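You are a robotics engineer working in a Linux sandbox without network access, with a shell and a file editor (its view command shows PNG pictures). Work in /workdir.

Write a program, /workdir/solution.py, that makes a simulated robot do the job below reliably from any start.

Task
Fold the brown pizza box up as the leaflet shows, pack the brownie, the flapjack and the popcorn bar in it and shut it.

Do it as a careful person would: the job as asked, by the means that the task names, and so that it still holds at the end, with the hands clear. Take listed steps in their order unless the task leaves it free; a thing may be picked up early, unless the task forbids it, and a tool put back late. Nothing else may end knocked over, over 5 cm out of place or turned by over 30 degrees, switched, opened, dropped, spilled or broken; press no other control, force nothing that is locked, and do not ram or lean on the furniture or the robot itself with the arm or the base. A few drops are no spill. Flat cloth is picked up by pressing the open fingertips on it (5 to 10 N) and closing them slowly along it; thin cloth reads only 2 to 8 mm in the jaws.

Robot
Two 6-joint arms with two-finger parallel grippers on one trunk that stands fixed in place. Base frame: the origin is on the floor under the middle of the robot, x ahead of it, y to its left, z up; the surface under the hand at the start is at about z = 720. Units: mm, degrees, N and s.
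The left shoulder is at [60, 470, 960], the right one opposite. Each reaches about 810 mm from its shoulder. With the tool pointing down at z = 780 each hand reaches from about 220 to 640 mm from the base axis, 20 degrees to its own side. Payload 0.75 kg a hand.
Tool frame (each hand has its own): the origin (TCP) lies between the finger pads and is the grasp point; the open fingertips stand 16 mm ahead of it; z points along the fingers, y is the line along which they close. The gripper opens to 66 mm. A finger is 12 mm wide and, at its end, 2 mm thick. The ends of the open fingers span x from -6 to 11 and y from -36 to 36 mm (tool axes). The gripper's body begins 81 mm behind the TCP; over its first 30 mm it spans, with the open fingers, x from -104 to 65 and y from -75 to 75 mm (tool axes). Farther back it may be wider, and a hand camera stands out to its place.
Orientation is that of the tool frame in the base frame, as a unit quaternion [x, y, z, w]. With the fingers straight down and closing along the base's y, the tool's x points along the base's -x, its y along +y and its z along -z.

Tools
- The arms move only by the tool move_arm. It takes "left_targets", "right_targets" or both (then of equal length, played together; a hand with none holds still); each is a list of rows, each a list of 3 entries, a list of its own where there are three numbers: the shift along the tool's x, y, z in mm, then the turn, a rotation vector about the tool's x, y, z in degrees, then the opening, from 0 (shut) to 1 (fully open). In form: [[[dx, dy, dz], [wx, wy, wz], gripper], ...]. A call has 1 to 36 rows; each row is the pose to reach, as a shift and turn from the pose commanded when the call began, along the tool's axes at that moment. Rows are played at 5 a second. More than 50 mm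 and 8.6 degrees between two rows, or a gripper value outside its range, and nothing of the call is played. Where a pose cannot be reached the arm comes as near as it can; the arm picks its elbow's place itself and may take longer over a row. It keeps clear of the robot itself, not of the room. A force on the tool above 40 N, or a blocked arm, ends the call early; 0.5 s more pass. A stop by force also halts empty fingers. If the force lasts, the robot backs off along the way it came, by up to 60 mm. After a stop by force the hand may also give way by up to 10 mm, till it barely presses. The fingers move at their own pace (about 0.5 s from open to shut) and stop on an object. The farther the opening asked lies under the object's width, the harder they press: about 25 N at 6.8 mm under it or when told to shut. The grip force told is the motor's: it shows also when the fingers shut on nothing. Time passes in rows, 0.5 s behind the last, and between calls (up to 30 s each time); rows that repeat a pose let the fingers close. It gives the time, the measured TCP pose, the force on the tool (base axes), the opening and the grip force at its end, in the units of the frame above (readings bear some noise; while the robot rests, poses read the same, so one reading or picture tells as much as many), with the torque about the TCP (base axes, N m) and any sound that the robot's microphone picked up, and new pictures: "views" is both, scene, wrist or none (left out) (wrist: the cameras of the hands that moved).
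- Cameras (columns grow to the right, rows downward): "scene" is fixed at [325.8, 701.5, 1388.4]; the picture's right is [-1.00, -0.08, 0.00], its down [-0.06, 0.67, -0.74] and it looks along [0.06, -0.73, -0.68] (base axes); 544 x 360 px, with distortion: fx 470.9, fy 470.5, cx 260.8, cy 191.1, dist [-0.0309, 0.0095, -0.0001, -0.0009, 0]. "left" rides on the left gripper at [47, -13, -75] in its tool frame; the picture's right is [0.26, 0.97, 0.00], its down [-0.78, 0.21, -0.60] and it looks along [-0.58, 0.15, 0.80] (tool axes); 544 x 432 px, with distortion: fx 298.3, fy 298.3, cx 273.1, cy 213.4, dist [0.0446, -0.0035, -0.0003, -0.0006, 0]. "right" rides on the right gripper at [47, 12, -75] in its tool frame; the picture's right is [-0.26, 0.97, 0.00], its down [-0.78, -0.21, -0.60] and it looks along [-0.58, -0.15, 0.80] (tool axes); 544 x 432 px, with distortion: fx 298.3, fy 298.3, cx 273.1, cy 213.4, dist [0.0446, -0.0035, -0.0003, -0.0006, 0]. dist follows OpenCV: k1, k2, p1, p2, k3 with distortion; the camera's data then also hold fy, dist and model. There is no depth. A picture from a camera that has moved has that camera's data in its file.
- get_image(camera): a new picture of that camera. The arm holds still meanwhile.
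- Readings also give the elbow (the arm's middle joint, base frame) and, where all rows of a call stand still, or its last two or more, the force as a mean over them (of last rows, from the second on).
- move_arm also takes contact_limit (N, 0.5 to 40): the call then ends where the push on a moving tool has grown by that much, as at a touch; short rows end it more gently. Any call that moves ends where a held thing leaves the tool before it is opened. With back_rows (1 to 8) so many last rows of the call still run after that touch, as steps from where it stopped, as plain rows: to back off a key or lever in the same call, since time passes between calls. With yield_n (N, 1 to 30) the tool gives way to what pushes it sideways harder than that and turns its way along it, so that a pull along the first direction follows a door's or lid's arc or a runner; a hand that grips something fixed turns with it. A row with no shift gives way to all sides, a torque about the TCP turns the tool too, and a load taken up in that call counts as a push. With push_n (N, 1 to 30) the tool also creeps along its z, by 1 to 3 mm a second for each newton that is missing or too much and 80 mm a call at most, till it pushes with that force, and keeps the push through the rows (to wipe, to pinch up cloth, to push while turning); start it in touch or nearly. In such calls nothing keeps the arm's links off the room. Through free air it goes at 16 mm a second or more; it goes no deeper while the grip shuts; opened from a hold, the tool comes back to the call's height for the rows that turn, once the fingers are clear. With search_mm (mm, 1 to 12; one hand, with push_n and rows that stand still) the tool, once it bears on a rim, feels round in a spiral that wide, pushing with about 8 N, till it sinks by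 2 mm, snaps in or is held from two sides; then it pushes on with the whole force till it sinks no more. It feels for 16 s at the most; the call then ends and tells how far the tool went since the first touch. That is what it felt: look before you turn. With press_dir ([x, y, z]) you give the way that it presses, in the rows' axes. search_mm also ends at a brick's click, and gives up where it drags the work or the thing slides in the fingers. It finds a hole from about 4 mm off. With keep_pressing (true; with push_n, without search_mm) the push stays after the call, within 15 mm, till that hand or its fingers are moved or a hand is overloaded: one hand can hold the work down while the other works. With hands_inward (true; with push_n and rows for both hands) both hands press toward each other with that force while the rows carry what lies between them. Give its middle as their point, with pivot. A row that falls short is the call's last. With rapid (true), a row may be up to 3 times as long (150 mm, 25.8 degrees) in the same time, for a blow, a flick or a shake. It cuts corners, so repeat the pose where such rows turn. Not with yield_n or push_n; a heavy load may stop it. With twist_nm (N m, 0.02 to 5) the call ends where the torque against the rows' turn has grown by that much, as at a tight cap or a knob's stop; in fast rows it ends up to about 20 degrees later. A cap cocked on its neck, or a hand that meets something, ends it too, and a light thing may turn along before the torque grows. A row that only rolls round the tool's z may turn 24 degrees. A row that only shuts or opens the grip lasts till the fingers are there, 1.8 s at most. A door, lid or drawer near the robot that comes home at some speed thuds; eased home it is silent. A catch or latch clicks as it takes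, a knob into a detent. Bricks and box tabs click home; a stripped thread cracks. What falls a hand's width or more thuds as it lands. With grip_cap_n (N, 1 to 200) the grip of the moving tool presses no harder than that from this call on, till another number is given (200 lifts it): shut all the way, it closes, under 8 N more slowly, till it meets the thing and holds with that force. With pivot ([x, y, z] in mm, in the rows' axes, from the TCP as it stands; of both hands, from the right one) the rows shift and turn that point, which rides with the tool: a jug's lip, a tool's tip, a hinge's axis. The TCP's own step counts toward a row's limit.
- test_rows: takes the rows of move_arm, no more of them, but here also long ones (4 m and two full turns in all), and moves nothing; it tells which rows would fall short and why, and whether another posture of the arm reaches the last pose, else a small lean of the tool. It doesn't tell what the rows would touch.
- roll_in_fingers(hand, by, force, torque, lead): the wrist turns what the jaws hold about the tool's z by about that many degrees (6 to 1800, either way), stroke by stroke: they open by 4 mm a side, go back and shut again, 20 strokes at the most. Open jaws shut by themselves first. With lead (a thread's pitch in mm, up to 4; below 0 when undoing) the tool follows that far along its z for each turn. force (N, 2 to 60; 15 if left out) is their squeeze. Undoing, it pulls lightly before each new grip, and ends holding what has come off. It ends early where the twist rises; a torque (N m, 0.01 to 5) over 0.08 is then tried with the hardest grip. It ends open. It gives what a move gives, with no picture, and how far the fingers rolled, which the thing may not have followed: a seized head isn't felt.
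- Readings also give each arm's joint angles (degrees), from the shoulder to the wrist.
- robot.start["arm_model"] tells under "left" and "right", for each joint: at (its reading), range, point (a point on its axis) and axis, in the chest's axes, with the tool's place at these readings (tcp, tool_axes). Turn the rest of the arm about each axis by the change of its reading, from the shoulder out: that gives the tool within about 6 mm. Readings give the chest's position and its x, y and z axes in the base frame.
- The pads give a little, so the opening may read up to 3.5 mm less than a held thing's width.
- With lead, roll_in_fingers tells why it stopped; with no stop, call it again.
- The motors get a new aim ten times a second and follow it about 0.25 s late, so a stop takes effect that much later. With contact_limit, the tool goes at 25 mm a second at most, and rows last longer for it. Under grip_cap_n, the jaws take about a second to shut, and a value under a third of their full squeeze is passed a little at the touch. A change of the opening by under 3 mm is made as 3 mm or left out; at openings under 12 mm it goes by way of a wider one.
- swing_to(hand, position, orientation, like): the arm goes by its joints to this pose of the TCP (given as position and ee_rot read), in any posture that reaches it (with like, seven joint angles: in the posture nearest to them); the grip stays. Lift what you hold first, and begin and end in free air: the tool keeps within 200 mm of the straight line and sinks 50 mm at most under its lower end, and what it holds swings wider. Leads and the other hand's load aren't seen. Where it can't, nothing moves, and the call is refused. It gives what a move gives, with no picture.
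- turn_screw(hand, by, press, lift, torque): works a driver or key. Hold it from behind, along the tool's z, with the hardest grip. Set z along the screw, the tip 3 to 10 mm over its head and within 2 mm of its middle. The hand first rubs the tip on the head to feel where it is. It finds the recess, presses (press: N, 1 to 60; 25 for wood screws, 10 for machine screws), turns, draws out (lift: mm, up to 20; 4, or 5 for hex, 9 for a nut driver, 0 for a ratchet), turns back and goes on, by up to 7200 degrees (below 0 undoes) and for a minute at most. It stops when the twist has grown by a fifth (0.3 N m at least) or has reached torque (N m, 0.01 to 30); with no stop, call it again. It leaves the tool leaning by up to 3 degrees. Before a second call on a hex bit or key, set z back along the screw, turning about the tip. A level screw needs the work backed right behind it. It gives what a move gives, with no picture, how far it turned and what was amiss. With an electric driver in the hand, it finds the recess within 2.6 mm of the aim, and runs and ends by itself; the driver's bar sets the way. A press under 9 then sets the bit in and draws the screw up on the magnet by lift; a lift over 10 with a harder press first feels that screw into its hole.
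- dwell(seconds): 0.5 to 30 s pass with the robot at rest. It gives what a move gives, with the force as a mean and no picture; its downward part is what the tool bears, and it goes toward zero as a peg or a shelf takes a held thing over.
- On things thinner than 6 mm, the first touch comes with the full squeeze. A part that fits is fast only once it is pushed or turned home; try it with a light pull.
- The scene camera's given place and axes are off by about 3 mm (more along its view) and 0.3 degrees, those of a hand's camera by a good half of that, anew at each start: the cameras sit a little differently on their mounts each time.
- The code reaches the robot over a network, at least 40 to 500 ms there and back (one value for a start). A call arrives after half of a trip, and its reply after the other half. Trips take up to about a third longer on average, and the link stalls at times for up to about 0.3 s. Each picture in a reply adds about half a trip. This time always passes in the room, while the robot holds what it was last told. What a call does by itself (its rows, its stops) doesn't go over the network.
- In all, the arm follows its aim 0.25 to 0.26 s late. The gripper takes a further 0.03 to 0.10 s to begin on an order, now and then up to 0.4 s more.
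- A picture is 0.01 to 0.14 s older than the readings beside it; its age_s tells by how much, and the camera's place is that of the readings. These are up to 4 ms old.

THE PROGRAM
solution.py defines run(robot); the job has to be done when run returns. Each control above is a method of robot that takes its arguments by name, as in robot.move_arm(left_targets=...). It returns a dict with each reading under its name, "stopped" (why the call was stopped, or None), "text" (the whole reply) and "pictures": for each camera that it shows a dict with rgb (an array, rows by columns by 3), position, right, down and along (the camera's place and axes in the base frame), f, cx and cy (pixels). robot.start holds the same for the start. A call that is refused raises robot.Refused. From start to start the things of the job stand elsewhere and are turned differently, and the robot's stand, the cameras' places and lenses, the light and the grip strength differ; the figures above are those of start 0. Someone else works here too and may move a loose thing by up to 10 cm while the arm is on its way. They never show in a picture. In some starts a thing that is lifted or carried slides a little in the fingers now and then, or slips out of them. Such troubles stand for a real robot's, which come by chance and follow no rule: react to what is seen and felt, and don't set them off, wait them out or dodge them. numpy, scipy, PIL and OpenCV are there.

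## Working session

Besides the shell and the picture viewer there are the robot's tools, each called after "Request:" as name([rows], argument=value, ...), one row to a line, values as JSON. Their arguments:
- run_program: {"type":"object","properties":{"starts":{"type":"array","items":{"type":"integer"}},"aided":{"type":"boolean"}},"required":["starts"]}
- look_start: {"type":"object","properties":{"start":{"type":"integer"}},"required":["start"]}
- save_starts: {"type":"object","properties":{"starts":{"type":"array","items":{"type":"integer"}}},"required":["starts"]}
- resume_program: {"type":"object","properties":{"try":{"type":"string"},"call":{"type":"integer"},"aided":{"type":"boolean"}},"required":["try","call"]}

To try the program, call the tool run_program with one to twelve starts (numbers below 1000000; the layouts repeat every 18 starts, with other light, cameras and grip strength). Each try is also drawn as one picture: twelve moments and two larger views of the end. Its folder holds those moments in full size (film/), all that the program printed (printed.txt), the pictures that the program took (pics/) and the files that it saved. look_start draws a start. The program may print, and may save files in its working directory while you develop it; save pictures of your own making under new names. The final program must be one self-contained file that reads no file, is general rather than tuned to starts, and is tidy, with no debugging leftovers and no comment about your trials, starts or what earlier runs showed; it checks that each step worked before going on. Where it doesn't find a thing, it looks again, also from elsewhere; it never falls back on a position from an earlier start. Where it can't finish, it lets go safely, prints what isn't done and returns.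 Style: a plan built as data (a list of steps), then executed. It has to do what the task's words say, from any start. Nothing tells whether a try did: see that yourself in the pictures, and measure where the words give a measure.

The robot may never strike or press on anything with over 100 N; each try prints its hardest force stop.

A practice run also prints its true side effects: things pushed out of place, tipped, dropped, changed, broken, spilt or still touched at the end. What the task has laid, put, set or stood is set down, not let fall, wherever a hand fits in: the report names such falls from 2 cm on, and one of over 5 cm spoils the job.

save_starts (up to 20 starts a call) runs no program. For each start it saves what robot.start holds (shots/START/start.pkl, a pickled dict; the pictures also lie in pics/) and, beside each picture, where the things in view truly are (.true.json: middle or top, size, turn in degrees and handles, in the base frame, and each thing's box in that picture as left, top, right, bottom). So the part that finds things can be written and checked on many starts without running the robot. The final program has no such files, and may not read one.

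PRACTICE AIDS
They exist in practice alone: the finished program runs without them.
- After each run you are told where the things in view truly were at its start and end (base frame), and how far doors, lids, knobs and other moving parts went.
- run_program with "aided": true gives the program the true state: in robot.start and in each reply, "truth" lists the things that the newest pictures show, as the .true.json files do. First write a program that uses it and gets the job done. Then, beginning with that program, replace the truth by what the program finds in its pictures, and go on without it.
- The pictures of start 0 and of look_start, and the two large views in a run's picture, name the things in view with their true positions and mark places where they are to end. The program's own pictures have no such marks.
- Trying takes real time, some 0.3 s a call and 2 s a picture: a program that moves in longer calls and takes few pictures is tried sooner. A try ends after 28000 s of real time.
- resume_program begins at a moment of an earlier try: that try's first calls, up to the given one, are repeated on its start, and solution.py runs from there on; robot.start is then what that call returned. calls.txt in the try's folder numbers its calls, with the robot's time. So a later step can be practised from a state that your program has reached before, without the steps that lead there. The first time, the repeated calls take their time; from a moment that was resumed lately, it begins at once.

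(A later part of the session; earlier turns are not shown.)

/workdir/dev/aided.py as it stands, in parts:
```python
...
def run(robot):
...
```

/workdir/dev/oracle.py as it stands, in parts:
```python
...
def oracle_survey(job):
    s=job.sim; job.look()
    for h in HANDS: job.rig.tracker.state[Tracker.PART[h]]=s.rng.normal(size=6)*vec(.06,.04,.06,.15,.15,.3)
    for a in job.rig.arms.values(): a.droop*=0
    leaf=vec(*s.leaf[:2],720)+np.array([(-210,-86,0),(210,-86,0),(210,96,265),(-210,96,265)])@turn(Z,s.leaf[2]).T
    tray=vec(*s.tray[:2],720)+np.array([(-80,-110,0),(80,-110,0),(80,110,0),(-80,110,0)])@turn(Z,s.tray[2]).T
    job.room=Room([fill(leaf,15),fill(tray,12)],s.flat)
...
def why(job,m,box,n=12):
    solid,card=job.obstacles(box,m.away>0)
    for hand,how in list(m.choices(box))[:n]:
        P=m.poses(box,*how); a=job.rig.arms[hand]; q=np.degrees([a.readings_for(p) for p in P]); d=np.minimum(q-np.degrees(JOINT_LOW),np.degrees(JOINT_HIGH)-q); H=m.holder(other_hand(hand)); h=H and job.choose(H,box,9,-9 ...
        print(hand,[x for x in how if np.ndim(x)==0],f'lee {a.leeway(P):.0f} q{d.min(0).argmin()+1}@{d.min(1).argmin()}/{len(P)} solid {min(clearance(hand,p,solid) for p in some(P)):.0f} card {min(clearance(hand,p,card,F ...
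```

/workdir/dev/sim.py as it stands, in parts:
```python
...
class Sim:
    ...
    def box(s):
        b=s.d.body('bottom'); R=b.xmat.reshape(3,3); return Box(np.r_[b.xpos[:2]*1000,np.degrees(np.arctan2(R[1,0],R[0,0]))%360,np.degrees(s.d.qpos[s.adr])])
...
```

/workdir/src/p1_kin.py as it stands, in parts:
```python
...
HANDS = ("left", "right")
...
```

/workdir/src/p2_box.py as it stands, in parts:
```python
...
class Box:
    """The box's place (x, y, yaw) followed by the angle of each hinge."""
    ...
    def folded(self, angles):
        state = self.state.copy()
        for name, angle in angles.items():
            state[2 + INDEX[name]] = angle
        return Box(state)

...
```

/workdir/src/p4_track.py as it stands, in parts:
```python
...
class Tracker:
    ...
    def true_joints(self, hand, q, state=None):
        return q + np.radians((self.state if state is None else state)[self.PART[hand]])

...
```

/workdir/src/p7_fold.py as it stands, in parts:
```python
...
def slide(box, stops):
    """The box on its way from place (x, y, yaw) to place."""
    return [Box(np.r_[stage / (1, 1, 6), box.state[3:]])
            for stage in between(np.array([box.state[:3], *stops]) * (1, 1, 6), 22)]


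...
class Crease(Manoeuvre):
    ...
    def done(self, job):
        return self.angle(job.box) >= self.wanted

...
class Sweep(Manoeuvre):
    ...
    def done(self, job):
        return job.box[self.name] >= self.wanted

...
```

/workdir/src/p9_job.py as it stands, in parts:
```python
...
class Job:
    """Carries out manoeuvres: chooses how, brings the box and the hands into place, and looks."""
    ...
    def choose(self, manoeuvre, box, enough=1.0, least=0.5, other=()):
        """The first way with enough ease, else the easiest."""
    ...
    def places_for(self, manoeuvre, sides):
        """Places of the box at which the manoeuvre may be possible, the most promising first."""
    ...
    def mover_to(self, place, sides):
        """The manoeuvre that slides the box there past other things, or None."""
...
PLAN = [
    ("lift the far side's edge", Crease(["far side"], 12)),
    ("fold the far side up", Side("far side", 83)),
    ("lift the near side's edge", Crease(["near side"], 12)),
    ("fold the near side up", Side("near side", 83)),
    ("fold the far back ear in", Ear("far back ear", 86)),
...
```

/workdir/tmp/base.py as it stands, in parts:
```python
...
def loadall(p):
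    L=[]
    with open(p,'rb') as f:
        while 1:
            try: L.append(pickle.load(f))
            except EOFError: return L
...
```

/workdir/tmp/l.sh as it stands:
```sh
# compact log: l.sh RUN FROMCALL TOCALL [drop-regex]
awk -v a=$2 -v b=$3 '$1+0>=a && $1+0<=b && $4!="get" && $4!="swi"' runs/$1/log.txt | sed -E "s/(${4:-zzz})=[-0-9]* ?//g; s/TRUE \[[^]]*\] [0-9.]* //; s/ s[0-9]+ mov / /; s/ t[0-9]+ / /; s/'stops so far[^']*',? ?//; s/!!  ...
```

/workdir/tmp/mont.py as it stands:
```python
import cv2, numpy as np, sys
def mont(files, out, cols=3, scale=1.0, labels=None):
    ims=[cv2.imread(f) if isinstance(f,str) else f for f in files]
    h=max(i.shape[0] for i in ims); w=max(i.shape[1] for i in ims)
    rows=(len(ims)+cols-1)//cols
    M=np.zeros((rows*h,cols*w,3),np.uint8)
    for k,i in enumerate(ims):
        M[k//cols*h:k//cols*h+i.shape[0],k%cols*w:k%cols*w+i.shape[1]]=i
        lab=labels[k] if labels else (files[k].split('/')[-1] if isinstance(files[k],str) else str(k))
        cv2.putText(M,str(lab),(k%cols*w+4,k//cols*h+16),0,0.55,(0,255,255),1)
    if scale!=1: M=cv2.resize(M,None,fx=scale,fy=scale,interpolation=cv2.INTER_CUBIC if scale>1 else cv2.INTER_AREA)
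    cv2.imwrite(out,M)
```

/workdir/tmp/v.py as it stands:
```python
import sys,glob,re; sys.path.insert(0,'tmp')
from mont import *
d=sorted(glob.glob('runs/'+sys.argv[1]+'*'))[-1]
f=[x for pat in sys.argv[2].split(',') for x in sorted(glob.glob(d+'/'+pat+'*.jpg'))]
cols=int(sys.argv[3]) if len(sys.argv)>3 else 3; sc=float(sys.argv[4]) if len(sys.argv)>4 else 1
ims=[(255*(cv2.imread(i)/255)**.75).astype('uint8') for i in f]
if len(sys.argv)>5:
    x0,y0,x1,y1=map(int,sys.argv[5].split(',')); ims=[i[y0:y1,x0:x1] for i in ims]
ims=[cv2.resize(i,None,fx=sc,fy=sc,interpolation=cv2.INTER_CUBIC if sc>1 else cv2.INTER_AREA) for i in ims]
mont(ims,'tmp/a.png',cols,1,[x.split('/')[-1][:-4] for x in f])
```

```bash
cd /workdir
grep -h "!!" runs/026*/log.txt | sed 's/.*!!//; s/[0-9.]\+/N/g' | cut -c1-150 | sort | uniq -c | sort -rn | head -8; for s in 3 8; do a=$(grep "STEP 9" runs/026_start$s/out.txt | awk '{print $5}'); b=$(grep "STEP 10" runs/026_start$s/out.txt | awk '{print $5}'); echo == $s; bash tmp/l.sh 026_start$s $a $b 'FBE|NBE' | grep front=; done
```

```text
      6  ['stopped in row N (left hand): the held thing left the tool; the commanded pose is now the measured one']
      3  ['stopped in row N (left hand): the force on the tool passed its limit at N N (the readings are from after the stop); the commanded pose is now the m
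      2  ['heard: click, click']
      2  ["right hand out of reach, approached as far as the arm can: row N (row N: the arm would meet the robot's body; short by N mm and N degrees)"]
      1  ['stopped in row N (right hand): the force on the tool passed its limit at N N (the readings are from after the stop); the commanded pose is now the 
== 3
189 l6: e[0.2 -1.1 0.1] F[-1 -5 -4] g0.0/24.7 inner=11 top=37 front=10 NS=88 FS=88 FFE=79 NFE=78 
190 l6: e[0.3 -2.1 -1.4] F[-3 2 -4] g5.6/0.1 inner=12 top=50 front=23 FFE=79 NFE=78 NS=88 FS=88 
191 l6: e[0.3 -0.4 -1.1] F[0 -1 5] g52.6/0.1 inner=10 top=73 front=45 FFE=81 NFE=81 NS=84 FS=84 
192 l6: e[0.5 -2.4 -4 ] F[4 -8 4] g46.6/0.1 top=74 inner=8 front=60 FFE=83 NFE=83 NS=82 FS=82 
193 l6: e[0.2 -1.6 -3 ] F[3 -9 7] g46.9/1.1 top=65 inner=7 front=82 FFE=91 NFE=90 NS=82 FS=82 
194 l6: e[-0.2 0.2 1.1] F[3 -10 8] g50.0/0.5 top=69 inner=18 front=91 FFE=102 NFE=101 NS=85 FS=85 
195 l6: e[-0.5 -0 -1.5] F[1 -8 6] g43.9/0.3 top=84 inner=29 front=91 FFE=94 NFE=94 NS=89 FS=89 
196 l6: e[-0.3 0.4 0.1] F[2 -9 5] g33.2/1.6 top=98 inner=35 front=90 FFE=92 NFE=92 NS=90 FS=90 
197 l2: e[-0.6 0.6 1 ] F[3 -10 7] g29.8/2.0 top=98 inner=42 front=90 FFE=90 NFE=90 NS=90 FS=90 
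198 l5: e[0.2 -0.7 -2.6] F[2 -8 6] g28.2/0.6 inner=56 front=90 top=98 FFE=90 NFE=90 NS=90 FS=90 
199 l6: e[0.2 -0.4 -2.6] F[2 -10 5] g28.3/0.6 inner=56 front=90 top=98 FFE=90 NFE=90 NS=90 FS=90 
200 l6: e[0.2 -0.5 -2.6] F[3 -9 4] g28.3/1.2 inner=56 front=90 top=98 FFE=90 NFE=90 NS=90 FS=90 
201 l1: e[0.2 -0.4 -2.6] F[3 -9 5] g28.4/1.0 inner=56 front=90 top=98 FFE=90 NFE=90 NS=90 FS=90 
202 l6: e[-0.1 -0.7 2.4] F[-5 3 1] g10.4/28.8 inner=107 front=90 top=70 FFE=90 NFE=90 NS=90 FS=89 
203 l2: e[0.1 -0.3 2.8] F[-6 9 3] g8.4/29.0 inner=110 front=90 top=71 FFE=90 NFE=90 NS=90 FS=89 
204 l6: e[-0.1 -1.2 -0.2] F[0 -5 16] g9.6/9.7 inner=100 front=90 top=80 FFE=90 NFE=90 NS=90 FS=89 !! ['heard: click, click']
205 l3: e[-0.2 -1.1 -0.7] F[4 -11 6] g9.5/9.7 inner=100 front=90 top=80 FFE=90 NFE=90 NS=90 FS=89 
206 l6: e[4 -2.1 -6.7] F[-5 11 -4] g21.4/0.0 top=80 inner=99 front=90 NFE=90 FFE=90 NS=90 FS=89 
207 l3: e[4.3 -1.8 -5.7] F[-5 13 -4] g0.0/25.9 top=80 inner=99 front=90 NFE=90 FFE=90 NS=90 FS=89 
208 l6: e[3.1 -0.5 -0.1] F[1 -2 17] g0.0/26.2 top=84 inner=95 front=90 NFE=90 FFE=90 NS=90 FS=89 
209 l6: e[3.2 -0.4 -0.8] F[3 -6 23] g0.0/24.9 top=90 inner=90 front=90 NFE=90 FFE=90 NS=90 FS=89 
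210 l2: e[3.1 -0.4 -0.8] F[2 -6 23] g0.0/25.1 top=90 inner=89 front=90 NFE=90 FFE=90 NS=90 FS=89 
== 8
274 l6: e[-1.4 -2.1 -1.4] F[1 -6 -5] g0.0/22.1 inner=13 top=14 front=3 NS=90 FS=88 NFE=76 FFE=82 
275 l6: e[-1.5 -1.5 -0.5] F[-0 -6 -5] g0.0/23.0 inner=21 top=23 front=12 NFE=76 NS=89 FS=88 FFE=82 
276 l6: e[-1.1 -2.4 0.3] F[-5 1 -2] g5.6/0.1 inner=24 top=33 front=28 NFE=77 NS=86 FS=88 FFE=82 
277 l6: e[0.5 1.7 1.4] F[-1 -1 6] g52.2/0.4 inner=23 top=52 front=52 NFE=81 FFE=84 NS=82 FS=86 
278 l6: e[1 -0.7 -2.3] F[6 -8 3] g49.2/0.1 inner=18 top=50 front=72 NFE=86 FFE=87 NS=82 FS=85 
279 l6: e[1.2 -1.1 -3.3] F[6 -8 4] g53.2/0.1 top=47 inner=17 front=91 NFE=96 FFE=94 NS=82 FS=85 
280 l6: e[0.9 0.4 0.6] F[4 -8 6] g55.6/0.3 top=65 inner=27 front=91 NFE=98 FFE=98 NS=85 FS=85 
281 l6: e[2.1 1.2 -1.5] F[5 -9 7] g46.2/1.9 top=77 inner=40 front=91 NFE=94 FFE=94 NS=88 FS=88 
282 l6: e[2.6 1.2 -1.2] F[5 -9 5] g34.8/2.1 inner=41 top=97 front=90 NFE=92 FFE=92 NS=90 FS=90 
283 l1: e[2.8 2 -0.4] F[5 -9 4] g34.8/1.5 inner=41 top=98 front=90 NFE=91 FFE=91 NS=90 FS=90 
284 l5: e[4.2 0.2 -3.6] F[3 -5 1] g28.0/1.5 inner=57 front=90 NFE=90 top=98 FFE=90 NS=90 FS=90 !! ['stopped in row 4 (left hand): the held thing left the tool; the comman
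285 l1: e[3.9 0.2 -1.6] F[7 -12 0] g28.4/3.4 inner=56 front=90 top=97 NFE=90 FFE=90 NS=90 FS=90 
286 l6: e[3.5 0.6 0.9] F[5 -10 1] g28.8/3.6 t1 inner=55 front=90 top=97 NFE=90 back=1 FFE=90 NS=90 FS=90 
287 l6: e[3.3 0.7 1 ] F[6 -11 1] g28.8/3.1 t1 inner=55 front=90 top=97 NFE=90 back=1 FFE=90 NS=90 FS=90 
288 l1: e[3.3 0.7 1 ] F[5 -10 0] g28.8/3.3 t1 inner=55 front=90 top=97 NFE=90 back=1 FFE=90 NS=90 FS=90 
289 l6: e[2.8 2.8 5.7] F[-9 12 -5] g9.4/15.9 inner=109 front=90 top=70 NFE=90 FFE=90 NS=90 FS=89 
290 l3: e[4.2 4.9 5.1] F[-8 13 -6] g8.4/25.3 inner=110 front=90 top=70 NFE=90 FFE=90 FS=89 NS=90 
291 l6: e[2.4 3.3 6.1] F[7 -10 10] g9.2/12.7 inner=101 front=90 top=80 NFE=90 FFE=90 NS=90 FS=89 !! ['heard: click, click']
292 l3: e[2.1 4.2 6.1] F[-2 1 1] g9.2/12.7 inner=101 front=90 top=80 NFE=90 FFE=90 NS=90 FS=89 
293 l6: e[3.1 6.2 6.2] F[-8 12 -4] g22.2/0.1 top=80 inner=99 front=90 NFE=90 NS=90 FFE=90 FS=89 
294 l3: e[3.9 5.3 5 ] F[-9 12 -3] g0.0/24.6 top=80 inner=99 front=90 NFE=90 NS=90 FS=89 FFE=90 
295 l6: e[6.7 0.7 -0.6] F[-1 0 6] g0.0/24.0 top=80 NFE=90 inner=99 front=90 NS=90 FFE=90 FS=89 
296 l6: e[6.5 0.5 -0.9] F[1 -1 10] g0.0/24.2 top=80 NFE=90 inner=99 front=90 NS=90 FFE=90 FS=89 
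297 l2: e[6.5 0.5 -1 ] F[1 -1 12] g0.0/24.7 top=80 NFE=90 inner=99 front=90 NS=90 FFE=90 FS=89 
```

```bash
cd /workdir && echo 9;  bash tmp/l.sh 026_start9 226 268 'FBE|NBE' | grep front=; echo 11;  bash tmp/l.sh 026_start11 189 230 'FBE|NBE' | grep front=;  echo 0;  bash tmp/l.sh 026_start0 177 200 'FBE|NBE' | grep front=
```

```text
9
236 l6: e[-2.3 -0.5 1 ] F[1 -6 -4] g0.0/16.7 inner=11 top=44 front=7 FFE=80 NS=91 FS=86 NFE=82 
237 l6: e[-2.5 0.2 0.1] F[-7 6 -4] g5.5/0.1 inner=11 top=56 front=23 FFE=80 NFE=82 NS=89 FS=86 
238 l6: e[-1.3 -0.4 2.2] F[0 -0 5] g39.5/0.1 inner=10 top=63 front=41 NFE=84 NS=88 FS=85 
239 l6: e[-1.2 -2.9 -2.3] F[2 -7 5] g54.0/0.1 top=76 inner=10 front=50 NFE=85 NS=87 FS=83 
240 l6: e[-1.3 -2.6 -2.1] F[4 -9 4] g42.9/0.8 inner=6 top=66 front=70 NFE=87 NS=86 FS=81 
241 l6: e[-1.5 -1.3 -0.1] F[4 -8 7] g50.1/2.3 top=70 inner=8 front=86 NFE=90 NS=86 FS=84 
242 l6: e[-1.7 1 2.2] F[3 -7 6] g47.2/0.9 top=83 inner=10 front=91 NFE=95 FS=88 NS=88 
243 l6: e[-1.5 1.6 1.6] F[6 -10 7] g39.3/1.2 top=98 inner=16 front=90 NFE=93 FS=90 NS=90 
244 l5: e[-1.6 1.6 2.5] F[5 -12 7] g31.3/3.8 top=98 inner=35 front=90 NFE=91 FS=90 NS=90 
245 l5: e[-1.1 0.1 -1.6] F[5 -10 7] g29.6/1.5 inner=53 front=90 top=98 NFE=90 FS=90 NS=90 
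246 l6: e[-1.1 0.3 -1.7] F[7 -13 6] g30.0/2.2 inner=53 front=90 top=98 NFE=90 FS=90 NS=90 
247 l6: e[-1.1 0.3 -1.7] F[6 -11 6] g30.2/2.3 inner=53 front=90 top=98 NFE=90 FS=90 NS=90 
248 l1: e[-1.1 0.4 -1.8] F[5 -10 6] g30.2/2.8 inner=53 front=90 top=98 NFE=90 FS=90 NS=90 
249 l6: e[-1.1 1.9 3 ] F[-6 10 -0] g20.2/17.2 inner=66 front=89 top=94 NFE=90 FS=90 NS=90 
250 l3: e[-1.2 4.1 4.1] F[-7 12 -1] g19.2/19.7 inner=70 front=89 top=92 NFE=90 FS=90 NS=90 
251 l5: e[0.3 -1 -4.1] F[7 -13 5] g30.0/1.3 inner=61 front=89 top=94 NFE=90 FS=90 NS=90 
252 l6: e[0.2 -0.5 -4.2] F[3 -8 3] g30.0/1.6 inner=60 front=89 top=94 NFE=90 FS=90 NS=90 
253 l6: e[0.2 -0.4 -4.2] F[4 -6 3] g30.2/2.0 inner=60 front=89 top=94 NFE=90 FS=90 NS=90 
254 l1: e[0.2 -0.3 -4.2] F[3 -7 2] g30.2/1.6 inner=60 front=89 top=94 NFE=90 FS=90 NS=90 
255 l6: e[-0 -0.9 0.8] F[-3 4 0] g13.8/21.2 inner=98 front=89 top=74 NFE=90 NS=90 FS=88 
256 l3: e[0.1 0.4 1.3] F[-5 9 2] g10.5/16.2 inner=107 front=90 top=70 NFE=90 NS=90 FS=88 
257 l6: e[-0.8 -0.5 -2.7] F[5 -10 14] g11.4/10.3 inner=108 front=90 top=69 NFE=90 NS=90 FS=88 
258 l3: e[-0.6 -0.8 -3 ] F[1 -3 4] g11.1/9.1 inner=108 front=90 top=70 NFE=90 NS=90 FS=88 
259 l6: e[0.3 -0.6 -5.3] F[-7 12 -3] g22.0/0.1 top=70 inner=108 front=90 NFE=90 NS=90 FS=88 
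260 l3: e[2 -0.8 -5.6] F[-7 12 -3] g0.0/16.2 top=70 inner=108 front=90 NFE=90 NS=90 FS=88 
261 l6: e[0.9 -0.2 0.2] F[4 -3 15] g0.0/16.7 top=70 inner=108 front=90 NFE=90 NS=90 FS=88 
262 l6: e[0.7 -0.1 -0.1] F[-1 4 22] g0.0/16.3 top=70 inner=108 front=90 NFE=90 NS=90 FS=88 
263 l2: e[1 -0.1 -0.5] F[-1 4 22] g0.0/17.2 top=70 inner=108 front=90 NFE=90 NS=90 FS=88 
11
197 l6: e[-1 -2.1 0.5] F[-1 -7 -5] g0.0/16.1 inner=6 top=22 front=2 FS=90 NS=88 FFE=83 NFE=81 
198 l6: e[-1.2 -0.6 0.9] F[-1 -3 -2] g0.0/16.5 inner=12 top=36 front=10 FS=90 NS=88 FFE=83 NFE=81 
199 l6: e[-1.2 -2.4 -0.8] F[-2 1 -3] g5.4/0.1 inner=12 top=50 front=23 FFE=83 FS=90 NFE=81 NS=88 
200 l6: e[-0.6 -2.3 -1.3] F[1 -4 4] g52.2/0.1 inner=11 top=73 front=43 FFE=84 NFE=82 FS=88 NS=86 
201 l6: e[-0.7 -2.6 -3.6] F[0 -10 3] g50.5/0.0 inner=8 top=72 front=61 FFE=86 NFE=84 FS=86 NS=84 
202 l6: e[-0.9 -1.9 -2.1] F[2 -9 6] g50.8/1.5 top=64 inner=7 front=82 FFE=89 NFE=88 FS=86 NS=84 
203 l6: e[-0.7 -0.3 -0.9] F[2 -8 5] g57.1/1.1 top=80 inner=10 front=89 FFE=93 NFE=96 FS=88 NS=87 
204 l6: e[-1.1 0.1 -0.6] F[0 -9 6] g48.3/0.2 inner=14 top=97 front=88 FFE=91 NFE=90 FS=90 NS=90 
205 l6: e[-0.3 1.3 -0.5] F[2 -8 5] g38.2/2.1 inner=36 top=97 front=88 FFE=90 NFE=90 FS=90 NS=90 
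206 l2: e[0.2 0.5 0.1] F[0 -8 5] g33.7/0.7 inner=45 front=88 top=96 FFE=90 NFE=90 FS=90 NS=90 
207 l5: e[0.4 -0.9 -2.3] F[1 -6 1] g29.2/1.1 inner=58 front=89 top=97 FFE=90 NFE=90 FS=90 NS=90 !! ['stopped in row 5 (left hand): the held thing left the tool; the comma
208 l6: e[-0 1.1 0.8] F[-3 10 -4] g30.1/3.5 t1 inner=56 front=89 top=97 FFE=90 back=1 NFE=90 FS=90 NS=90 
209 l6: e[-0.1 1.3 0.9] F[-3 9 -5] g30.3/3.0 t1 inner=55 front=89 top=97 FFE=90 back=1 NFE=90 FS=90 NS=90 
210 l1: e[-0.1 1.3 0.9] F[-2 8 -3] g30.3/3.5 t1 inner=55 front=89 top=97 FFE=90 back=1 NFE=90 FS=90 NS=90 
211 l6: e[2.7 4.3 6.7] F[-2 12 -4] g15.6/21.9 t1 inner=89 front=89 top=79 FFE=90 NFE=90 back=1 NS=90 FS=90 
212 l2: e[1.9 4.1 6.3] F[-2 12 -4] g15.1/20.6 t1 inner=91 front=89 top=78 FFE=90 NFE=90 NS=90 FS=90 
213 l5: e[-0.5 2 5.3] F[3 -13 4] g27.9/2.2 inner=72 top=81 front=88 FFE=90 NFE=90 NS=90 FS=90 
214 l6: e[-0.5 2.2 1.2] F[0 -5 4] g28.2/2.0 inner=71 front=88 top=84 FFE=90 NFE=90 NS=90 FS=90 
215 l6: e[-0.5 2.2 1 ] F[-0 -4 5] g28.1/1.9 inner=71 front=88 top=84 FFE=90 NFE=90 NS=90 FS=90 
216 l2: e[-0.5 2.2 1 ] F[1 -5 5] g28.1/1.5 inner=71 front=88 top=84 FFE=90 NFE=90 NS=90 FS=90 
217 l6: e[2.3 3.5 5.2] F[-3 12 -5] g9.7/11.8 inner=108 front=90 top=70 FFE=90 NFE=90 FS=90 NS=89 
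218 l2: e[2.3 3.7 5.5] F[-3 13 -5] g9.5/11.2 inner=109 front=90 top=70 FFE=90 NFE=90 FS=90 NS=89 
219 l6: e[-0.2 2.2 6.2] F[2 -13 13] g10.2/12.5 inner=110 front=90 top=69 FFE=90 NFE=90 FS=90 NS=89 
220 l3: e[0 3.3 7 ] F[1 -10 2] g9.4/10.5 inner=110 front=90 top=70 FFE=90 NFE=90 FS=90 NS=89 
221 l6: e[3.3 3.6 5.3] F[-4 12 -3] g22.4/0.0 top=70 inner=109 front=90 FFE=90 NFE=90 FS=90 NS=89 
222 l3: e[2.6 2 5 ] F[-3 13 -3] g0.0/16.5 top=70 inner=109 front=90 FFE=90 NFE=90 FS=90 NS=89 
223 l6: e[3.3 -0.2 0.8] F[2 -4 9] g0.0/16.5 top=70 inner=108 front=90 FFE=90 NFE=90 FS=90 NS=89 
224 l6: e[3.3 -0.1 0.5] F[1 0 16] g0.0/15.9 top=70 inner=108 front=90 FFE=90 NFE=90 FS=90 NS=89 
225 l2: e[3.3 -0.1 0.5] F[1 0 14] g0.0/16.4 top=70 inner=108 front=90 FFE=90 NFE=90 FS=90 NS=89 
0
186 l6: e[-0.5 -0.1 0.5] F[1 -4 -3] g0.0/18.5 inner=12 top=39 front=8 NS=90 FS=83 FFE=79 NFE=77 
187 l6: e[0.1 0.1 -0.4] F[-5 4 -4] g5.7/0.0 inner=13 top=52 front=22 FFE=79 NFE=77 NS=87 FS=83 
188 l6: e[-0.3 -0.2 -0.9] F[-1 -0 5] g52.2/0.0 inner=11 top=75 front=42 FFE=79 NFE=80 FS=83 NS=84 
189 l6: e[-0.2 -2.4 -2.7] F[3 -8 4] g48.6/0.0 inner=8 top=75 front=58 FFE=82 NFE=83 NS=83 FS=81 
190 l6: e[-0.4 4.8 7.2] F[5 -8 11] g47.7/0.1 inner=3 top=46 front=91 FFE=98 NFE=96 NS=83 FS=80 
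191 l6: e[-0.7 13.9 23.3] F[6 -12 24] g53.1/0.1 inner=2 top=40 front=105 FFE=150 NFE=151 FS=68 NS=68 
192 l6: e[-0.7 15.9 24 ] F[3 -8 23] g44.1/0.1 inner=2 top=48 front=109 FFE=151 NFE=151 FS=63 NS=63 
193 l6: e[-0.8 18 24.7] F[3 -5 21] g35.4/0.0 inner=4 top=59 front=110 FFE=150 NFE=151 FS=60 NS=60 
194 l2: e[-0.7 18.5 25 ] F[3 -4 19] g32.4/0.1 top=63 inner=5 front=111 FFE=154 NFE=154 FS=60 NS=60 
195 l5: e[-0.7 18.9 27.2] F[3 -4 24] g29.4/1.0 top=70 inner=5 front=111 FFE=156 NFE=157 FS=58 NS=59 
196 l6: e[-0.8 20.3 26.6] F[-0 2 28] g29.1/0.0 top=68 inner=6 front=113 FFE=156 NFE=156 FS=57 NS=57 
197 l6: e[-0.8 20.7 26.4] F[-1 3 28] g28.8/0.1 top=68 inner=6 front=114 FFE=156 NFE=156 FS=56 NS=56 
198 l2: e[-0.8 20.7 26.4] F[0 4 28] g28.8/0.1 top=68 inner=6 front=114 FFE=156 NFE=156 FS=56 NS=56 
199 l6: e[-0.7 19.6 29.8] F[-3 9 16] g10.2/2.4 top=62 inner=3 front=117 FFE=155 NFE=156 FS=52 NS=52 
200 l3: e[-0.6 18.4 30.4] F[-1 2 3] g1.5/0.1 top=50 inner=2 front=119 FFE=157 NFE=159 FS=50 NS=50 !! ['stopped in row 3 (left hand): the held thing left the tool; the com
```

```bash
cd /workdir
python3 tmp/cr2.py 026_start8 s0,s2,s10,s11,s12 | cut -c1-190;  python3 tmp/cr2.py 026_start[349] s0,s2,s10,s11,s12 | grep "k0" | cut -c1-190
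```

```text
runs/026_start8
s0 21 r k2 | u-13 z1.8,-1.0 F2,19 T0.12 | u-17 z2.2,3.1 F8,9 g55.8 T-0.38 | u-17 z2.3,1.6 F8,10 g55.6 -  
s0 31 r k3 | u-11 z2.4,0.0 F-3,18 T-0.59 | u-11 z2.4,0.0 F-1,17 g58.8 T-0.64 | u-11 z2.4,0.0 F5,16 g58.8 -  
s0 46 r k0 | u-11 z2.4,-0.3 F-1,18 T-0.10 | u-14 z2.8,2.4 F8,10 g57.6 T-0.45 | u-10 z4.8,7.6 F-0,13 g5.0 -  
s0 55 r k1 | u-13 z2.7,-0.0 F-2,19 T-0.56 | u-13 z2.6,-0.1 F-2,21 g61.2 T-0.35 | u-13 z2.7,-0.1 F5,18 g61.2 -  
s0 67 r k2 | u-11 z2.7,-0.0 F2,16 T-0.37 | u-16 z3.1,3.8 F7,8 g56.8 T-0.35 | u-18 z3.0,2.3 F6,10 g54.4 -  
s0 77 r k3 | u-13 z2.8,0.4 F-3,21 T-0.58 | u-12 z2.8,0.2 F-3,22 g60.4 T-0.55 | u-12 z2.9,0.2 F5,20 g60.4 -  
s0 91 r k0 | u-13 z3.3,0.7 F2,17 T-0.51 | u-19 z3.5,2.8 F9,11 g58.0 T-0.49 | u-14 z5.8,6.8 F2,10 g1.8 - FS=4 
s2 126 r k1 | u-12 z3.4,1.1 F0,17 T-0.57 | u-12 z3.4,1.0 F-1,17 g61.6 T-0.60 | u-12 z3.3,0.7 F1,18 g61.2 +  
s2 139 r k2 | u-11 z3.5,0.6 F-1,19 T0.45 | u-11 z3.2,4.4 F6,15 g60.0 T-0.47 | u-15 z3.4,2.7 F4,14 g60.4 + NS=19 
s10 307 r k2 | u-19 z1.6,-0.7 F6,14 T-0.68 | u-30 z1.7,1.1 F7,6 g54.0 T-0.33 | u-24 z1.6,0.2 F10,5 g45.6 -  
s10 317 r k3 | u-23 z1.5,-0.7 F-1,14 T-0.36 | u-23 z1.4,-1.1 F0,14 g62.2 T-0.45 | u-24 z1.5,-1.2 F9,8 g62.0 -  
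s10 337 r k0 | u-21 z1.5,-1.6 F-6,19 T0.25 | u-26 z1.4,-0.7 F11,7 g58.4 T-0.42 | u-14 z4.4,5.0 F3,2 g1.2 -  
s10 346 r k1 | u-21 z1.4,-0.3 F9,16 T-0.67 | u-21 z1.3,-0.8 F-0,17 g59.6 T-0.40 | u-24 z1.5,-0.9 F9,10 g59.0 -  
s10 359 r k2 | u-21 z1.6,-1.3 F3,16 T-0.56 | u-29 z1.8,0.4 F10,10 g53.6 T-0.38 | u-23 z1.6,-0.2 F11,10 g43.6 -  
s10 369 r k3 | u-21 z1.5,-0.6 F1,14 T-0.35 | u-21 z1.2,-1.2 F3,17 g60.6 T-0.70 | u-23 z1.7,-0.9 F11,9 g60.4 -  
s10 381 r k0 | u-22 z1.4,-1.7 F2,14 T0.09 | u-26 z1.4,-1.0 F10,6 g55.2 T-0.35 | u-15 z6.4,6.4 F2,-3 g0.0 -  
s10 390 r k1 | u-20 z1.3,-0.8 F3,13 T-0.50 | u-19 z1.4,-1.3 F-2,14 g58.4 T-0.35 | u-23 z1.4,-1.1 F11,7 g58.2 -  
s10 408 r k2 | u-20 z1.6,-1.7 F-6,15 T0.45 | u-24 z1.5,0.4 F8,6 g53.6 T-0.28 | u-21 z1.7,-0.3 F9,4 g45.4 -  
s10 418 r k3 | u-21 z1.6,-0.3 F2,10 T-0.25 | u-20 z1.4,-0.9 F1,14 g59.2 T-0.50 | u-23 z1.6,-1.0 F9,6 g58.2 -  
s11 436 r k1 | u-23 z1.4,-1.0 F2,13 T-0.31 | u-22 z1.3,-0.8 F4,14 g63.6 T-0.49 | u-22 z1.2,-0.9 F6,15 g63.4 +  
s11 449 r k2 | u-19 z1.4,-1.2 F3,17 T-0.39 | u-22 z1.3,1.9 F10,18 g59.8 T-0.50 | u-20 z1.8,0.9 F4,6 g48.8 +  
s11 459 r k3 | u-20 z1.3,-0.7 F-1,10 T-0.35 | u-17 z1.3,-0.5 F-1,9 g59.2 T-0.43 | u-18 z1.3,-0.4 F9,16 g59.2 -  
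s11 473 r k0 | u-22 z1.2,-1.4 F2,13 T0.15 | u-23 z1.4,0.6 F8,8 g59.2 T-0.26 | u-12 z10.5,10.5 F8,3 g0.0 -  
s11 482 r k1 | u-23 z1.4,-0.6 F2,9 T-0.24 | u-21 z1.3,-0.4 F3,10 g62.8 T-0.38 | u-21 z1.2,-0.5 F5,15 g62.8 +  
s11 496 r k2 | u-19 z1.4,-1.2 F3,16 T-0.21 | u-22 z1.3,1.7 F8,16 g60.0 T-0.34 | u-16 z1.5,0.5 F7,11 g43.6 +  
s11 506 r k3 | u-19 z1.3,-0.2 F1,14 T-0.32 | u-17 z1.2,-0.3 F-1,15 g57.2 T-0.44 | u-17 z1.3,-0.1 F10,16 g57.0 -  
s11 521 r k0 | u-24 z1.5,-1.2 F1,12 T0.20 | u-25 z1.3,0.0 F9,9 g61.6 T-0.36 | u-18 z5.6,12.8 F7,2 g13.6 -  
s11 530 r k1 | u-21 z1.4,-0.4 F3,14 T-0.47 | u-20 z1.5,-0.1 F3,15 g61.6 T-0.52 | u-20 z1.5,-0.2 F5,18 g61.6 + NW=3 
s12 562 r k0 | u-22 z1.1,-1.9 F-1,15 T0.39 | u-20 z1.1,0.5 F8,16 g60.0 T-0.43 | u-25 z3.2,26.3 F6,8 g42.0 - flap=19 
s0 21 r k0 | u-11 z2.6,-0.2 F-5,20 T0.48 | u-14 z2.9,2.3 F8,9 g57.8 T-0.41 | u-12 z4.5,18.2 F0,14 g24.3 - FS=10 
s10 220 r k0 | u-19 z1.3,-1.3 F-3,14 T-0.38 | u-25 z1.3,-0.6 F9,5 g54.8 T-0.33 | u-17 z3.0,3.0 F1,2 g0.0 -  
s11 302 r k0 | u-22 z1.7,-1.3 F3,12 T0.34 | u-24 z1.5,0.3 F9,12 g61.2 T-0.41 | u-30 z2.0,31.8 F14,22 g54.3 + NW=23 
s0 21 r k0 | u-12 z3.2,0.7 F-4,18 T0.65 | u-16 z3.2,1.8 F12,9 g56.4 T-0.43 | u-12 z4.4,13.6 F1,5 g17.2 -  
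s0 64 r k0 | u-13 z3.4,-0.0 F-10,24 g64.4 T0.47 | u-12 z2.6,1.2 F13,10 g52.7 T-0.42 | u-9 z4.4,20.5 F1,7 g29.0 - FS=8 
s11 425 r k0 | u-21 z2.3,-0.5 F2,20 T0.09 | u-23 z2.2,1.0 F13,20 g61.9 T-0.63 | u-29 z3.8,29.0 F8,12 g47.1 + NW=21 
s2 97 r k0 | u-12 z1.6,-1.4 F-1,15 T-0.54 | u-12 z1.8,1.3 F6,13 g60.7 T-0.37 | u-14 z3.1,34.5 F12,21 g56.4 + NS=18 
s11 382 r k0 | u-23 z2.4,-0.8 F1,13 T-0.02 | u-24 z2.5,1.5 F10,14 g61.8 T-0.45 | u-31 z3.5,32.8 F12,21 g54.5 - NW=23 
s12 408 r k0 | u-21 z2.6,-0.0 F1,20 T-0.00 | u-21 z2.7,2.2 F7,16 g59.5 T-0.57 | u-20 z3.3,33.1 F13,30 g52.9 - flap=23 
```

```bash
cd /workdir && D='FBE|NBE|FFE|NFE|NS|FS|front|top|inner'; echo 9;  bash tmp/l.sh 026_start9 439 473 $D | grep -v "l[0-9]*: .*g6[56]"; echo 3;  bash tmp/l.sh 026_start3 363 396 $D; echo 11;  bash tmp/l.sh 026_start11 517 534 $D | grep back=
```

```text
9
441 r4: e[0 -1.1 -0.7] F[-1 -1 3] g65.7/0.2 
444 l6: e[1.1 -2.1 -1 ] F[4 -5 2] g0.0/15.1 
445 z[2.3 2.3] l7: e[-1.2 0.9 0.6] F[-0 0 14] g0.0/14.6 
446 r5: e[-0.6 1.3 -0.8] F[-1 -1 3] g36.1/0.0 
447 r12: e[1.2 0.9 0.2] F[-0 1 -5] g2.0/21.2 flap=85 lid=10 NW=92 FW=93 
448 r12: e[1.3 3.9 -0.3] F[7 8 1] g2.1/21.2 flap=82 lid=15 NW=92 FW=93 
449 r12: e[1 3.7 -0.3] F[6 7 2] g2.1/21.1 flap=82 lid=15 NW=92 FW=93 
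450 r4: e[0.8 3.5 -0.2] F[6 7 2] g2.1/21.2 flap=82 lid=15 NW=92 FW=93 
451 r11: e[-0 0.2 1.7] F[-6 -4 -3] g2.0/21.3 
452 r7: e[2.3 0.5 0 ] F[-1 1 -4] g66.0/0.0 
458 r6: e[-4 -1.2 3.1] F[-1 -1 3] g66.0/0.1 
461 l6: e[2.1 0.3 0.6] F[4 -4 4] g0.0/16.5 
462 z[2.5 2.5] l7: e[-1.9 1.6 0.8] F[3 -2 13] g0.0/16.2 
463 r5: e[2.5 1.6 -2.9] F[3 1 4] g36.1/0.2 
464 r12: e[1.1 0.4 -0.1] F[3 3 -2] g2.1/20.8 flap=80 lid=6 NW=92 
465 r12: e[1.9 1 -0.4] F[8 8 0] g2.1/21.0 flap=75 lid=14 NW=92 
466 r12: e[1.7 0.7 -0.4] F[6 7 1] g2.1/20.4 flap=75 lid=14 NW=92 
467 r3: e[1.7 0.7 -0.3] F[5 8 2] g2.1/20.7 flap=75 lid=14 NW=92 
468 r11: e[0.8 -0.9 1.2] F[-5 -4 -3] g2.0/21.4 
469 r7: e[1.5 -0.5 0.5] F[-1 0 -5] g66.0/0.0 
3
364 l32: e[-0.1 -1.3 -6.5] F[9 -11 2] g65.7/0.1 
365 r4: e[0.5 0.9 -0.7] F[-1 -1 4] g66.0/0.1 
368 l6: e[2.8 -3.4 -4.9] F[7 -8 3] g0.0/25.0 
369 z[1.9 1.9] l7: e[-1.8 0.7 0.2] F[0 -1 13] g0.0/24.7 
370 r5: e[0.5 -0.1 0.4] F[-2 -2 3] g35.8/0.1 
371 r12: e[0.5 0.9 -1.7] F[1 3 -6] g1.8/33.3 flap=86 lid=10 NW=91 FW=102 
372 r12: e[0.6 3.4 -1 ] F[9 11 3] g1.9/32.3 flap=81 lid=20 NW=91 FW=102 
373 r12: e[0.1 2.8 -1.3] F[8 10 2] g1.9/33.1 flap=81 lid=22 NW=91 FW=102 
374 r4: e[0 2.6 -1.2] F[8 9 2] g1.9/33.1 flap=81 lid=22 NW=91 FW=102 
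375 r11: e[-0.3 0.6 -0.1] F[-9 -5 -3] g1.8/32.8 
376 r7: e[0.4 -0.2 -1.7] F[1 1 -7] g66.0/0.0 
377 l9: e[-1.5 0.1 -1.9] F[-0 -1 -5] g65.8/0.0 
381 l4: e[0.6 1.9 1.5] F[-10 10 -3] g65.8/0.0 
382 r35: e[0.1 0.3 -0 ] F[7 2 2] g66.0/0.1 
385 l6: e[1 1.9 2.9] F[1 -1 2] g0.0/23.1 
386 z[2.1 2.1] l7: e[1.2 1.1 0.4] F[2 -3 16] g0.0/22.4 
387 r4: e[0.8 0.1 0.3] F[1 1 3] g66.0/0.1 
388 r12: e[1.1 -2.1 -0.2] F[1 2 -5] g66.0/0.1 flap=85 lid=17 FW=102 NW=91 
389 r12: e[1.7 0.4 -0.4] F[8 5 -2] g66.0/0.0 flap=85 lid=23 FW=102 NW=91 
390 r12: e[1 1.7 -1.7] F[8 8 -1] g66.0/0.0 flap=85 lid=23 NW=91 back=70 
391 r9: e[1 0.6 -1.7] F[8 9 -1] g66.0/0.0 flap=85 lid=23 NW=91 back=80 
392 r20: e[0.9 0.1 -0.7] F[0 -1 -5] g66.0/0.1 
393 l9: e[1.7 0.6 -2.2] F[-0 0 -5] g65.9/0.0 
11
529 r11: e[-6 2.1 3.8] F[7 5 -0] g66.0/0.0 flap=84 lid=10 back=90 
```

```bash
cd /workdir && ls runs/026_start3/ | grep -E "_(3[7-9][0-9])_" | tr '\n' ' '; python3 tmp/v.py 026_start3 'scene_39*,right_39[0-6]*,left_39*' 3 0.8
```

```text
left_379_s13.jpg left_383_s14.jpg left_395_s14.jpg right_371_s13.jpg right_372_s13.jpg right_373_s13.jpg right_374_s13.jpg right_378_s13.jpg right_384_s14.jpg right_388_s14.jpg right_389_s14.jpg right_390_s14.jpg right_391_s14.jpg right_394_s14.jpg scene_380_s13.jpg scene_396_s14.jpg 
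```

View /workdir/tmp/a.png

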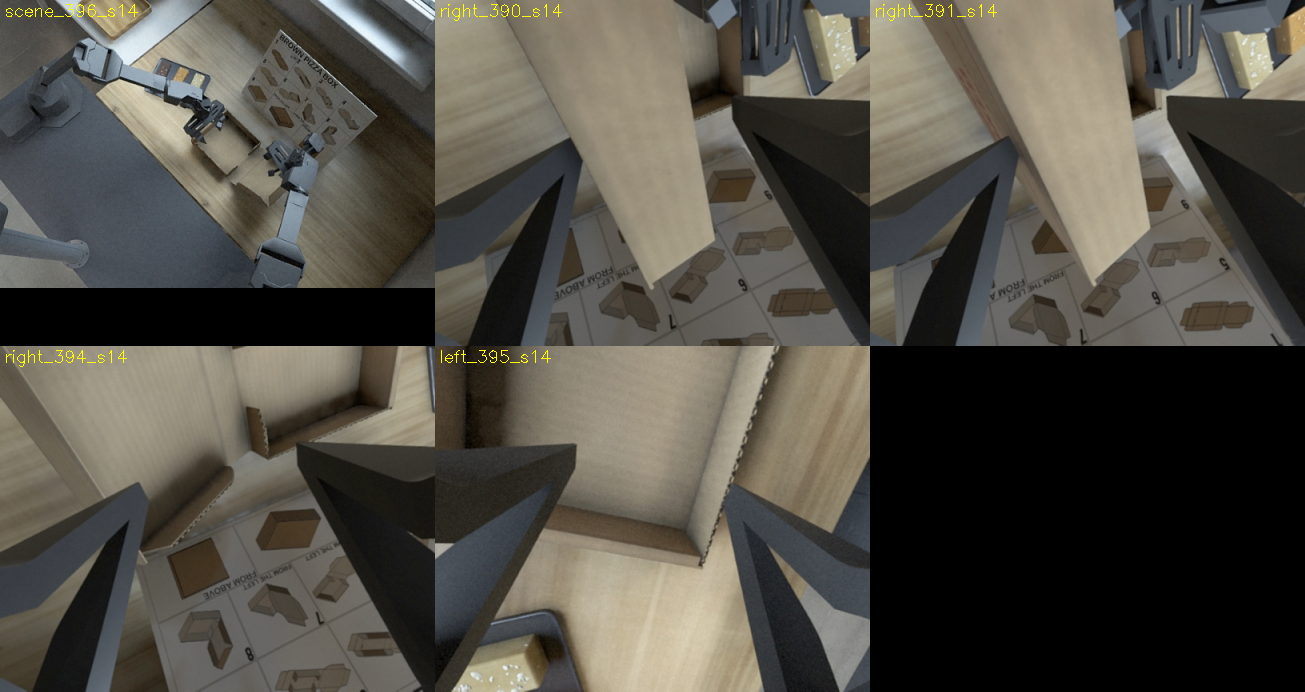

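```bash
cd /workdir
cat > dev/room2.py <<'E'
# room2.py RUN STEP N : why no room in the last state of a real run
import sys; ARG=sys.argv[1:]
exec(open('/workdir/dev/sim.py').read()); exec(open('/workdir/dev/oracle.py').read()); np.set_printoptions(precision=0)
def real_job(run,k=-1):
    d=rundir(run); L=loadall(d+'/looks.pkl')[k]; s=Sim(int(run.split('start')[1])%18); job=Job(s); job.sim=s; oracle_survey(job)
    job.rig.tracker.state=L['post'][0].copy(); job.rig.tracker.state[:Box.SIZE]=job.box.folded(L['ang']).state; return job
if ARG:
    exec(os.environ.get('X',''))
    job=real_job(ARG[0]); m=PLAN[int(ARG[1])][1]; m.done(job); print(job.box.state,[np.degrees(job.rig.tracker.true_joints(h,0)) for h in HANDS]); why(job,m,job.box,int(ARG[2]))
    t=time.time(); w=job.choose(m,job.box); print('here',w and w.ease); sides=[x for x in("far side","near side") if job.box[x]>60]
    for p in islice(job.places_for(m,sides),6):
        w=job.choose(m,slide(job.box,[p])[-1],1,-9); print(p,bool(job.mover_to(p,sides)),w and round(w.ease,2))
    print(time.time()-t)
E
export OMP_NUM_THREADS=1; sed -i 's/^LEAF=.*/'"$(grep '^LEAF=' dev/aided.py)"'/' dev/sim.py; grep -c "def rundir" tmp/lay.py tmp/base.py; python3 dev/room2.py 026_start3 15 20
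```

```text
tmp/lay.py:0
tmp/base.py:1
[414. -46. 180.  89.  88.  91.  80.   8.  86.  89.  90.  89.  91.  91.  90.  93. 102.] [array([ 0.,  0., -0., -1.,  0., -1.]), array([ 0.,  0.,  0., -2.,  1., -5.])]
left [] lee -12 q3@2/4 solid 15 card 0 table 98 y 364 hold None
left [] lee -132 q3@2/4 solid 15 card 0 table 98 y 364 hold None
left [] lee -12 q3@2/4 solid 15 card 0 table 98 y 364 hold None
left [] lee -12 q3@2/4 solid 15 card 0 table 98 y 364 hold None
right [] lee -13 q3@0/4 solid 15 card -36 table 98 y 364 hold None
right [] lee -138 q3@0/4 solid 15 card -34 table 98 y 364 hold None
right [] lee -13 q3@0/4 solid 15 card -36 table 98 y 364 hold None
right [] lee -13 q3@0/4 solid 15 card -34 table 98 y 364 hold None
left [] lee -12 q3@2/4 solid 13 card 0 table 87 y 364 hold None
left [] lee -12 q3@2/4 solid 13 card 0 table 87 y 364 hold None
left [] lee -12 q3@2/4 solid 13 card 0 table 87 y 364 hold None
left [] lee -12 q3@2/4 solid 13 card 0 table 87 y 364 hold None
right [] lee -13 q3@0/4 solid 13 card -41 table 87 y 364 hold None
right [] lee -13 q3@0/4 solid 13 card -42 table 87 y 364 hold None
right [] lee -13 q3@0/4 solid 13 card -41 table 87 y 364 hold None
right [] lee -13 q3@0/4 solid 13 card -42 table 87 y 364 hold None
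left [] lee -12 q3@2/4 solid 11 card 0 table 79 y 364 hold None
left [] lee -128 q3@2/4 solid 11 card 0 table 79 y 364 hold None
left [] lee -65 q3@2/4 solid 12 card 0 table 79 y 364 hold None
left [] lee -12 q3@2/4 solid 12 card 0 table 79 y 364 hold None
here None
1.440880537033081
```

```bash
cd /workdir && echo 12;  bash tmp/l.sh 026_start12 246 280 'FBE|NBE' | grep front= | cut -c1-120 | awk 'NR<9 || NR%2==0'; echo 10;  bash tmp/l.sh 026_start10 269 318 'FBE|NBE' | grep front= | cut -c1-120 | awk 'NR%2==0'
```

```text
12
246 l6: e[-0.3 -1.4 -3.8] F[3 -9 5] g41.6/0.1 top=9 inner=68 front=77 FFE=89 NFE=88 FS=89 NS=86 
247 l6: e[-0.3 -1.3 -2.7] F[2 -9 5] g47.9/0.1 top=11 inner=78 front=90 FFE=90 NFE=90 FS=89 NS=86 
248 l6: e[1.7 0 -1.8] F[0 -7 5] g45.2/0.8 top=12 inner=98 front=90 FFE=90 NFE=90 FS=89 NS=86 
249 l6: e[3.6 0.4 -2.8] F[2 -8 4] g38.0/1.4 inner=121 top=8 front=87 FFE=89 NFE=89 FS=89 NS=86 
250 l5: e[3.7 0.8 -1 ] F[1 -8 4] g28.7/1.6 inner=134 top=9 front=90 FFE=90 NFE=90 NS=88 FS=89 
251 l5: e[5.2 0.5 -3.9] F[2 -8 5] g29.4/3.1 inner=134 front=90 top=15 FFE=90 NFE=90 NS=88 FS=89 
252 l6: e[5.4 0.6 -4.1] F[1 -0 0] g29.4/3.4 inner=134 front=90 top=14 FFE=90 NFE=90 NS=88 FS=89 !! ['stopped in row 1 (l
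253 l6: e[5 1 0.6] F[-4 14 -7] g30.0/3.9 t1 inner=135 front=90 top=12 FFE=90 NFE=90 back=1 NS=88 FS=89 
255 l6: e[5 2.9 4 ] F[-3 12 -5] g24.1/13.2 t1 inner=134 front=90 top=20 FFE=90 NFE=90 FS=89 NS=89 
257 l5: e[3.8 0.7 3.4] F[2 -13 3] g27.7/2.0 inner=128 front=89 top=23 FFE=90 NFE=90 NS=89 FS=89 
259 l6: e[3.8 1.6 3.1] F[-0 -4 4] g27.7/1.8 inner=128 front=89 top=23 FFE=90 NFE=90 NS=89 FS=89 
261 l6: e[5.1 3.9 6.7] F[-3 13 -4] g14.2/17.1 inner=129 front=91 top=37 FFE=90 NFE=90 NS=89 FS=90 
263 l5: e[3.6 1.1 3.4] F[3 -13 4] g29.7/1.0 inner=124 front=89 top=27 FFE=90 NFE=90 NS=90 FS=90 
265 l6: e[3.6 2.3 2.6] F[-0 -5 4] g29.7/1.6 inner=124 front=89 top=27 FFE=90 NFE=90 NS=90 FS=90 
267 l6: e[5.6 3.8 6.2] F[-3 10 -3] g12.9/17.0 inner=128 front=91 top=41 FFE=90 NFE=90 FS=90 NS=90 
269 l6: e[3.3 1.8 7.1] F[3 -14 16] g11.9/10.3 inner=124 front=91 top=50 FFE=90 NFE=90 NS=90 FS=90 
271 l6: e[5.3 0.5 2.5] F[-3 11 -5] g22.1/1.3 t3 top=27 inner=92 front=85 back=3 FFE=89 NFE=89 FS=90 NS=90 
273 l6: e[5.8 0.9 1 ] F[1 2 7] g0.0/17.1 inner=95 top=28 front=48 NFE=87 FFE=87 FS=90 NS=90 
275 l2: e[5.6 1.1 0.3] F[1 0 13] g0.0/17.5 inner=96 top=28 front=48 NFE=87 FFE=87 FS=90 NS=90 
10
278 l6: e[2.1 2.4 -1.6] F[5 -8 3] g39.2/0.0 top=49 inner=5 front=88 NFE=99 FFE=100 FS=73 NS=75 
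280 l6: e[0 2.8 12.7] F[12 -23 25] g41.9/0.1 top=57 inner=18 front=95 FFE=120 NFE=123 FS=79 NS=78 
282 l6: e[-0.9 4.1 5.1] F[-1 -0 -6] g47.8/0.1 inner=6 top=44 front=73 NFE=96 FS=80 NS=80 
285 r6: e[-5.8 -6.3 9.8] F[1 0 -5] g0.0/22.0 inner=6 top=44 FS=80 NS=80 front=73 
287 r5: e[-5.4 -5.6 21.9] F[-4 -2 -5] g65.6/0.1 inner=6 top=44 front=73 NFE=96 FFE=96 NS=80 FS=80 
299 l6: e[1.8 0.8 -1.5] F[5 -7 4] g40.8/0.0 top=49 inner=7 front=92 NFE=101 FS=80 NS=80 
301 l6: e[-0.5 0.8 9.9] F[12 -21 23] g40.5/0.5 top=41 inner=54 front=92 NFE=102 FS=82 NS=82 
303 l2: e[-1.4 -0.9 3 ] F[1 -2 2] g26.7/4.4 top=54 inner=88 front=91 NFE=93 FS=86 NS=86 !! ['stopped in row 2 (left hand
305 l6: e[-3.9 3.4 4.6] F[-2 0 6] g29.2/1.4 inner=82 top=67 front=91 NFE=93 FS=87 NS=87 
307 l2: e[-1.5 2.3 0.8] F[5 -8 4] g28.9/1.8 inner=82 front=89 top=72 NFE=91 FS=88 NS=88 
309 l3: e[0.6 4.8 3.8] F[-8 12 -1] g8.6/21.3 inner=111 front=90 top=69 NFE=90 FS=88 NS=88 
311 l3: e[-1.7 4.9 5.6] F[2 -4 0] g9.2/10.4 inner=108 front=90 top=72 NFE=90 NS=88 FS=88 
313 l3: e[-0.6 4.2 6.3] F[-6 11 -4] g0.0/23.6 inner=62 top=44 front=74 NFE=90 FS=83 NS=85 
315 l6: e[0.6 1.6 1 ] F[-2 4 13] g0.0/23.4 inner=67 top=45 front=73 NFE=90 FS=85 NS=86 
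```

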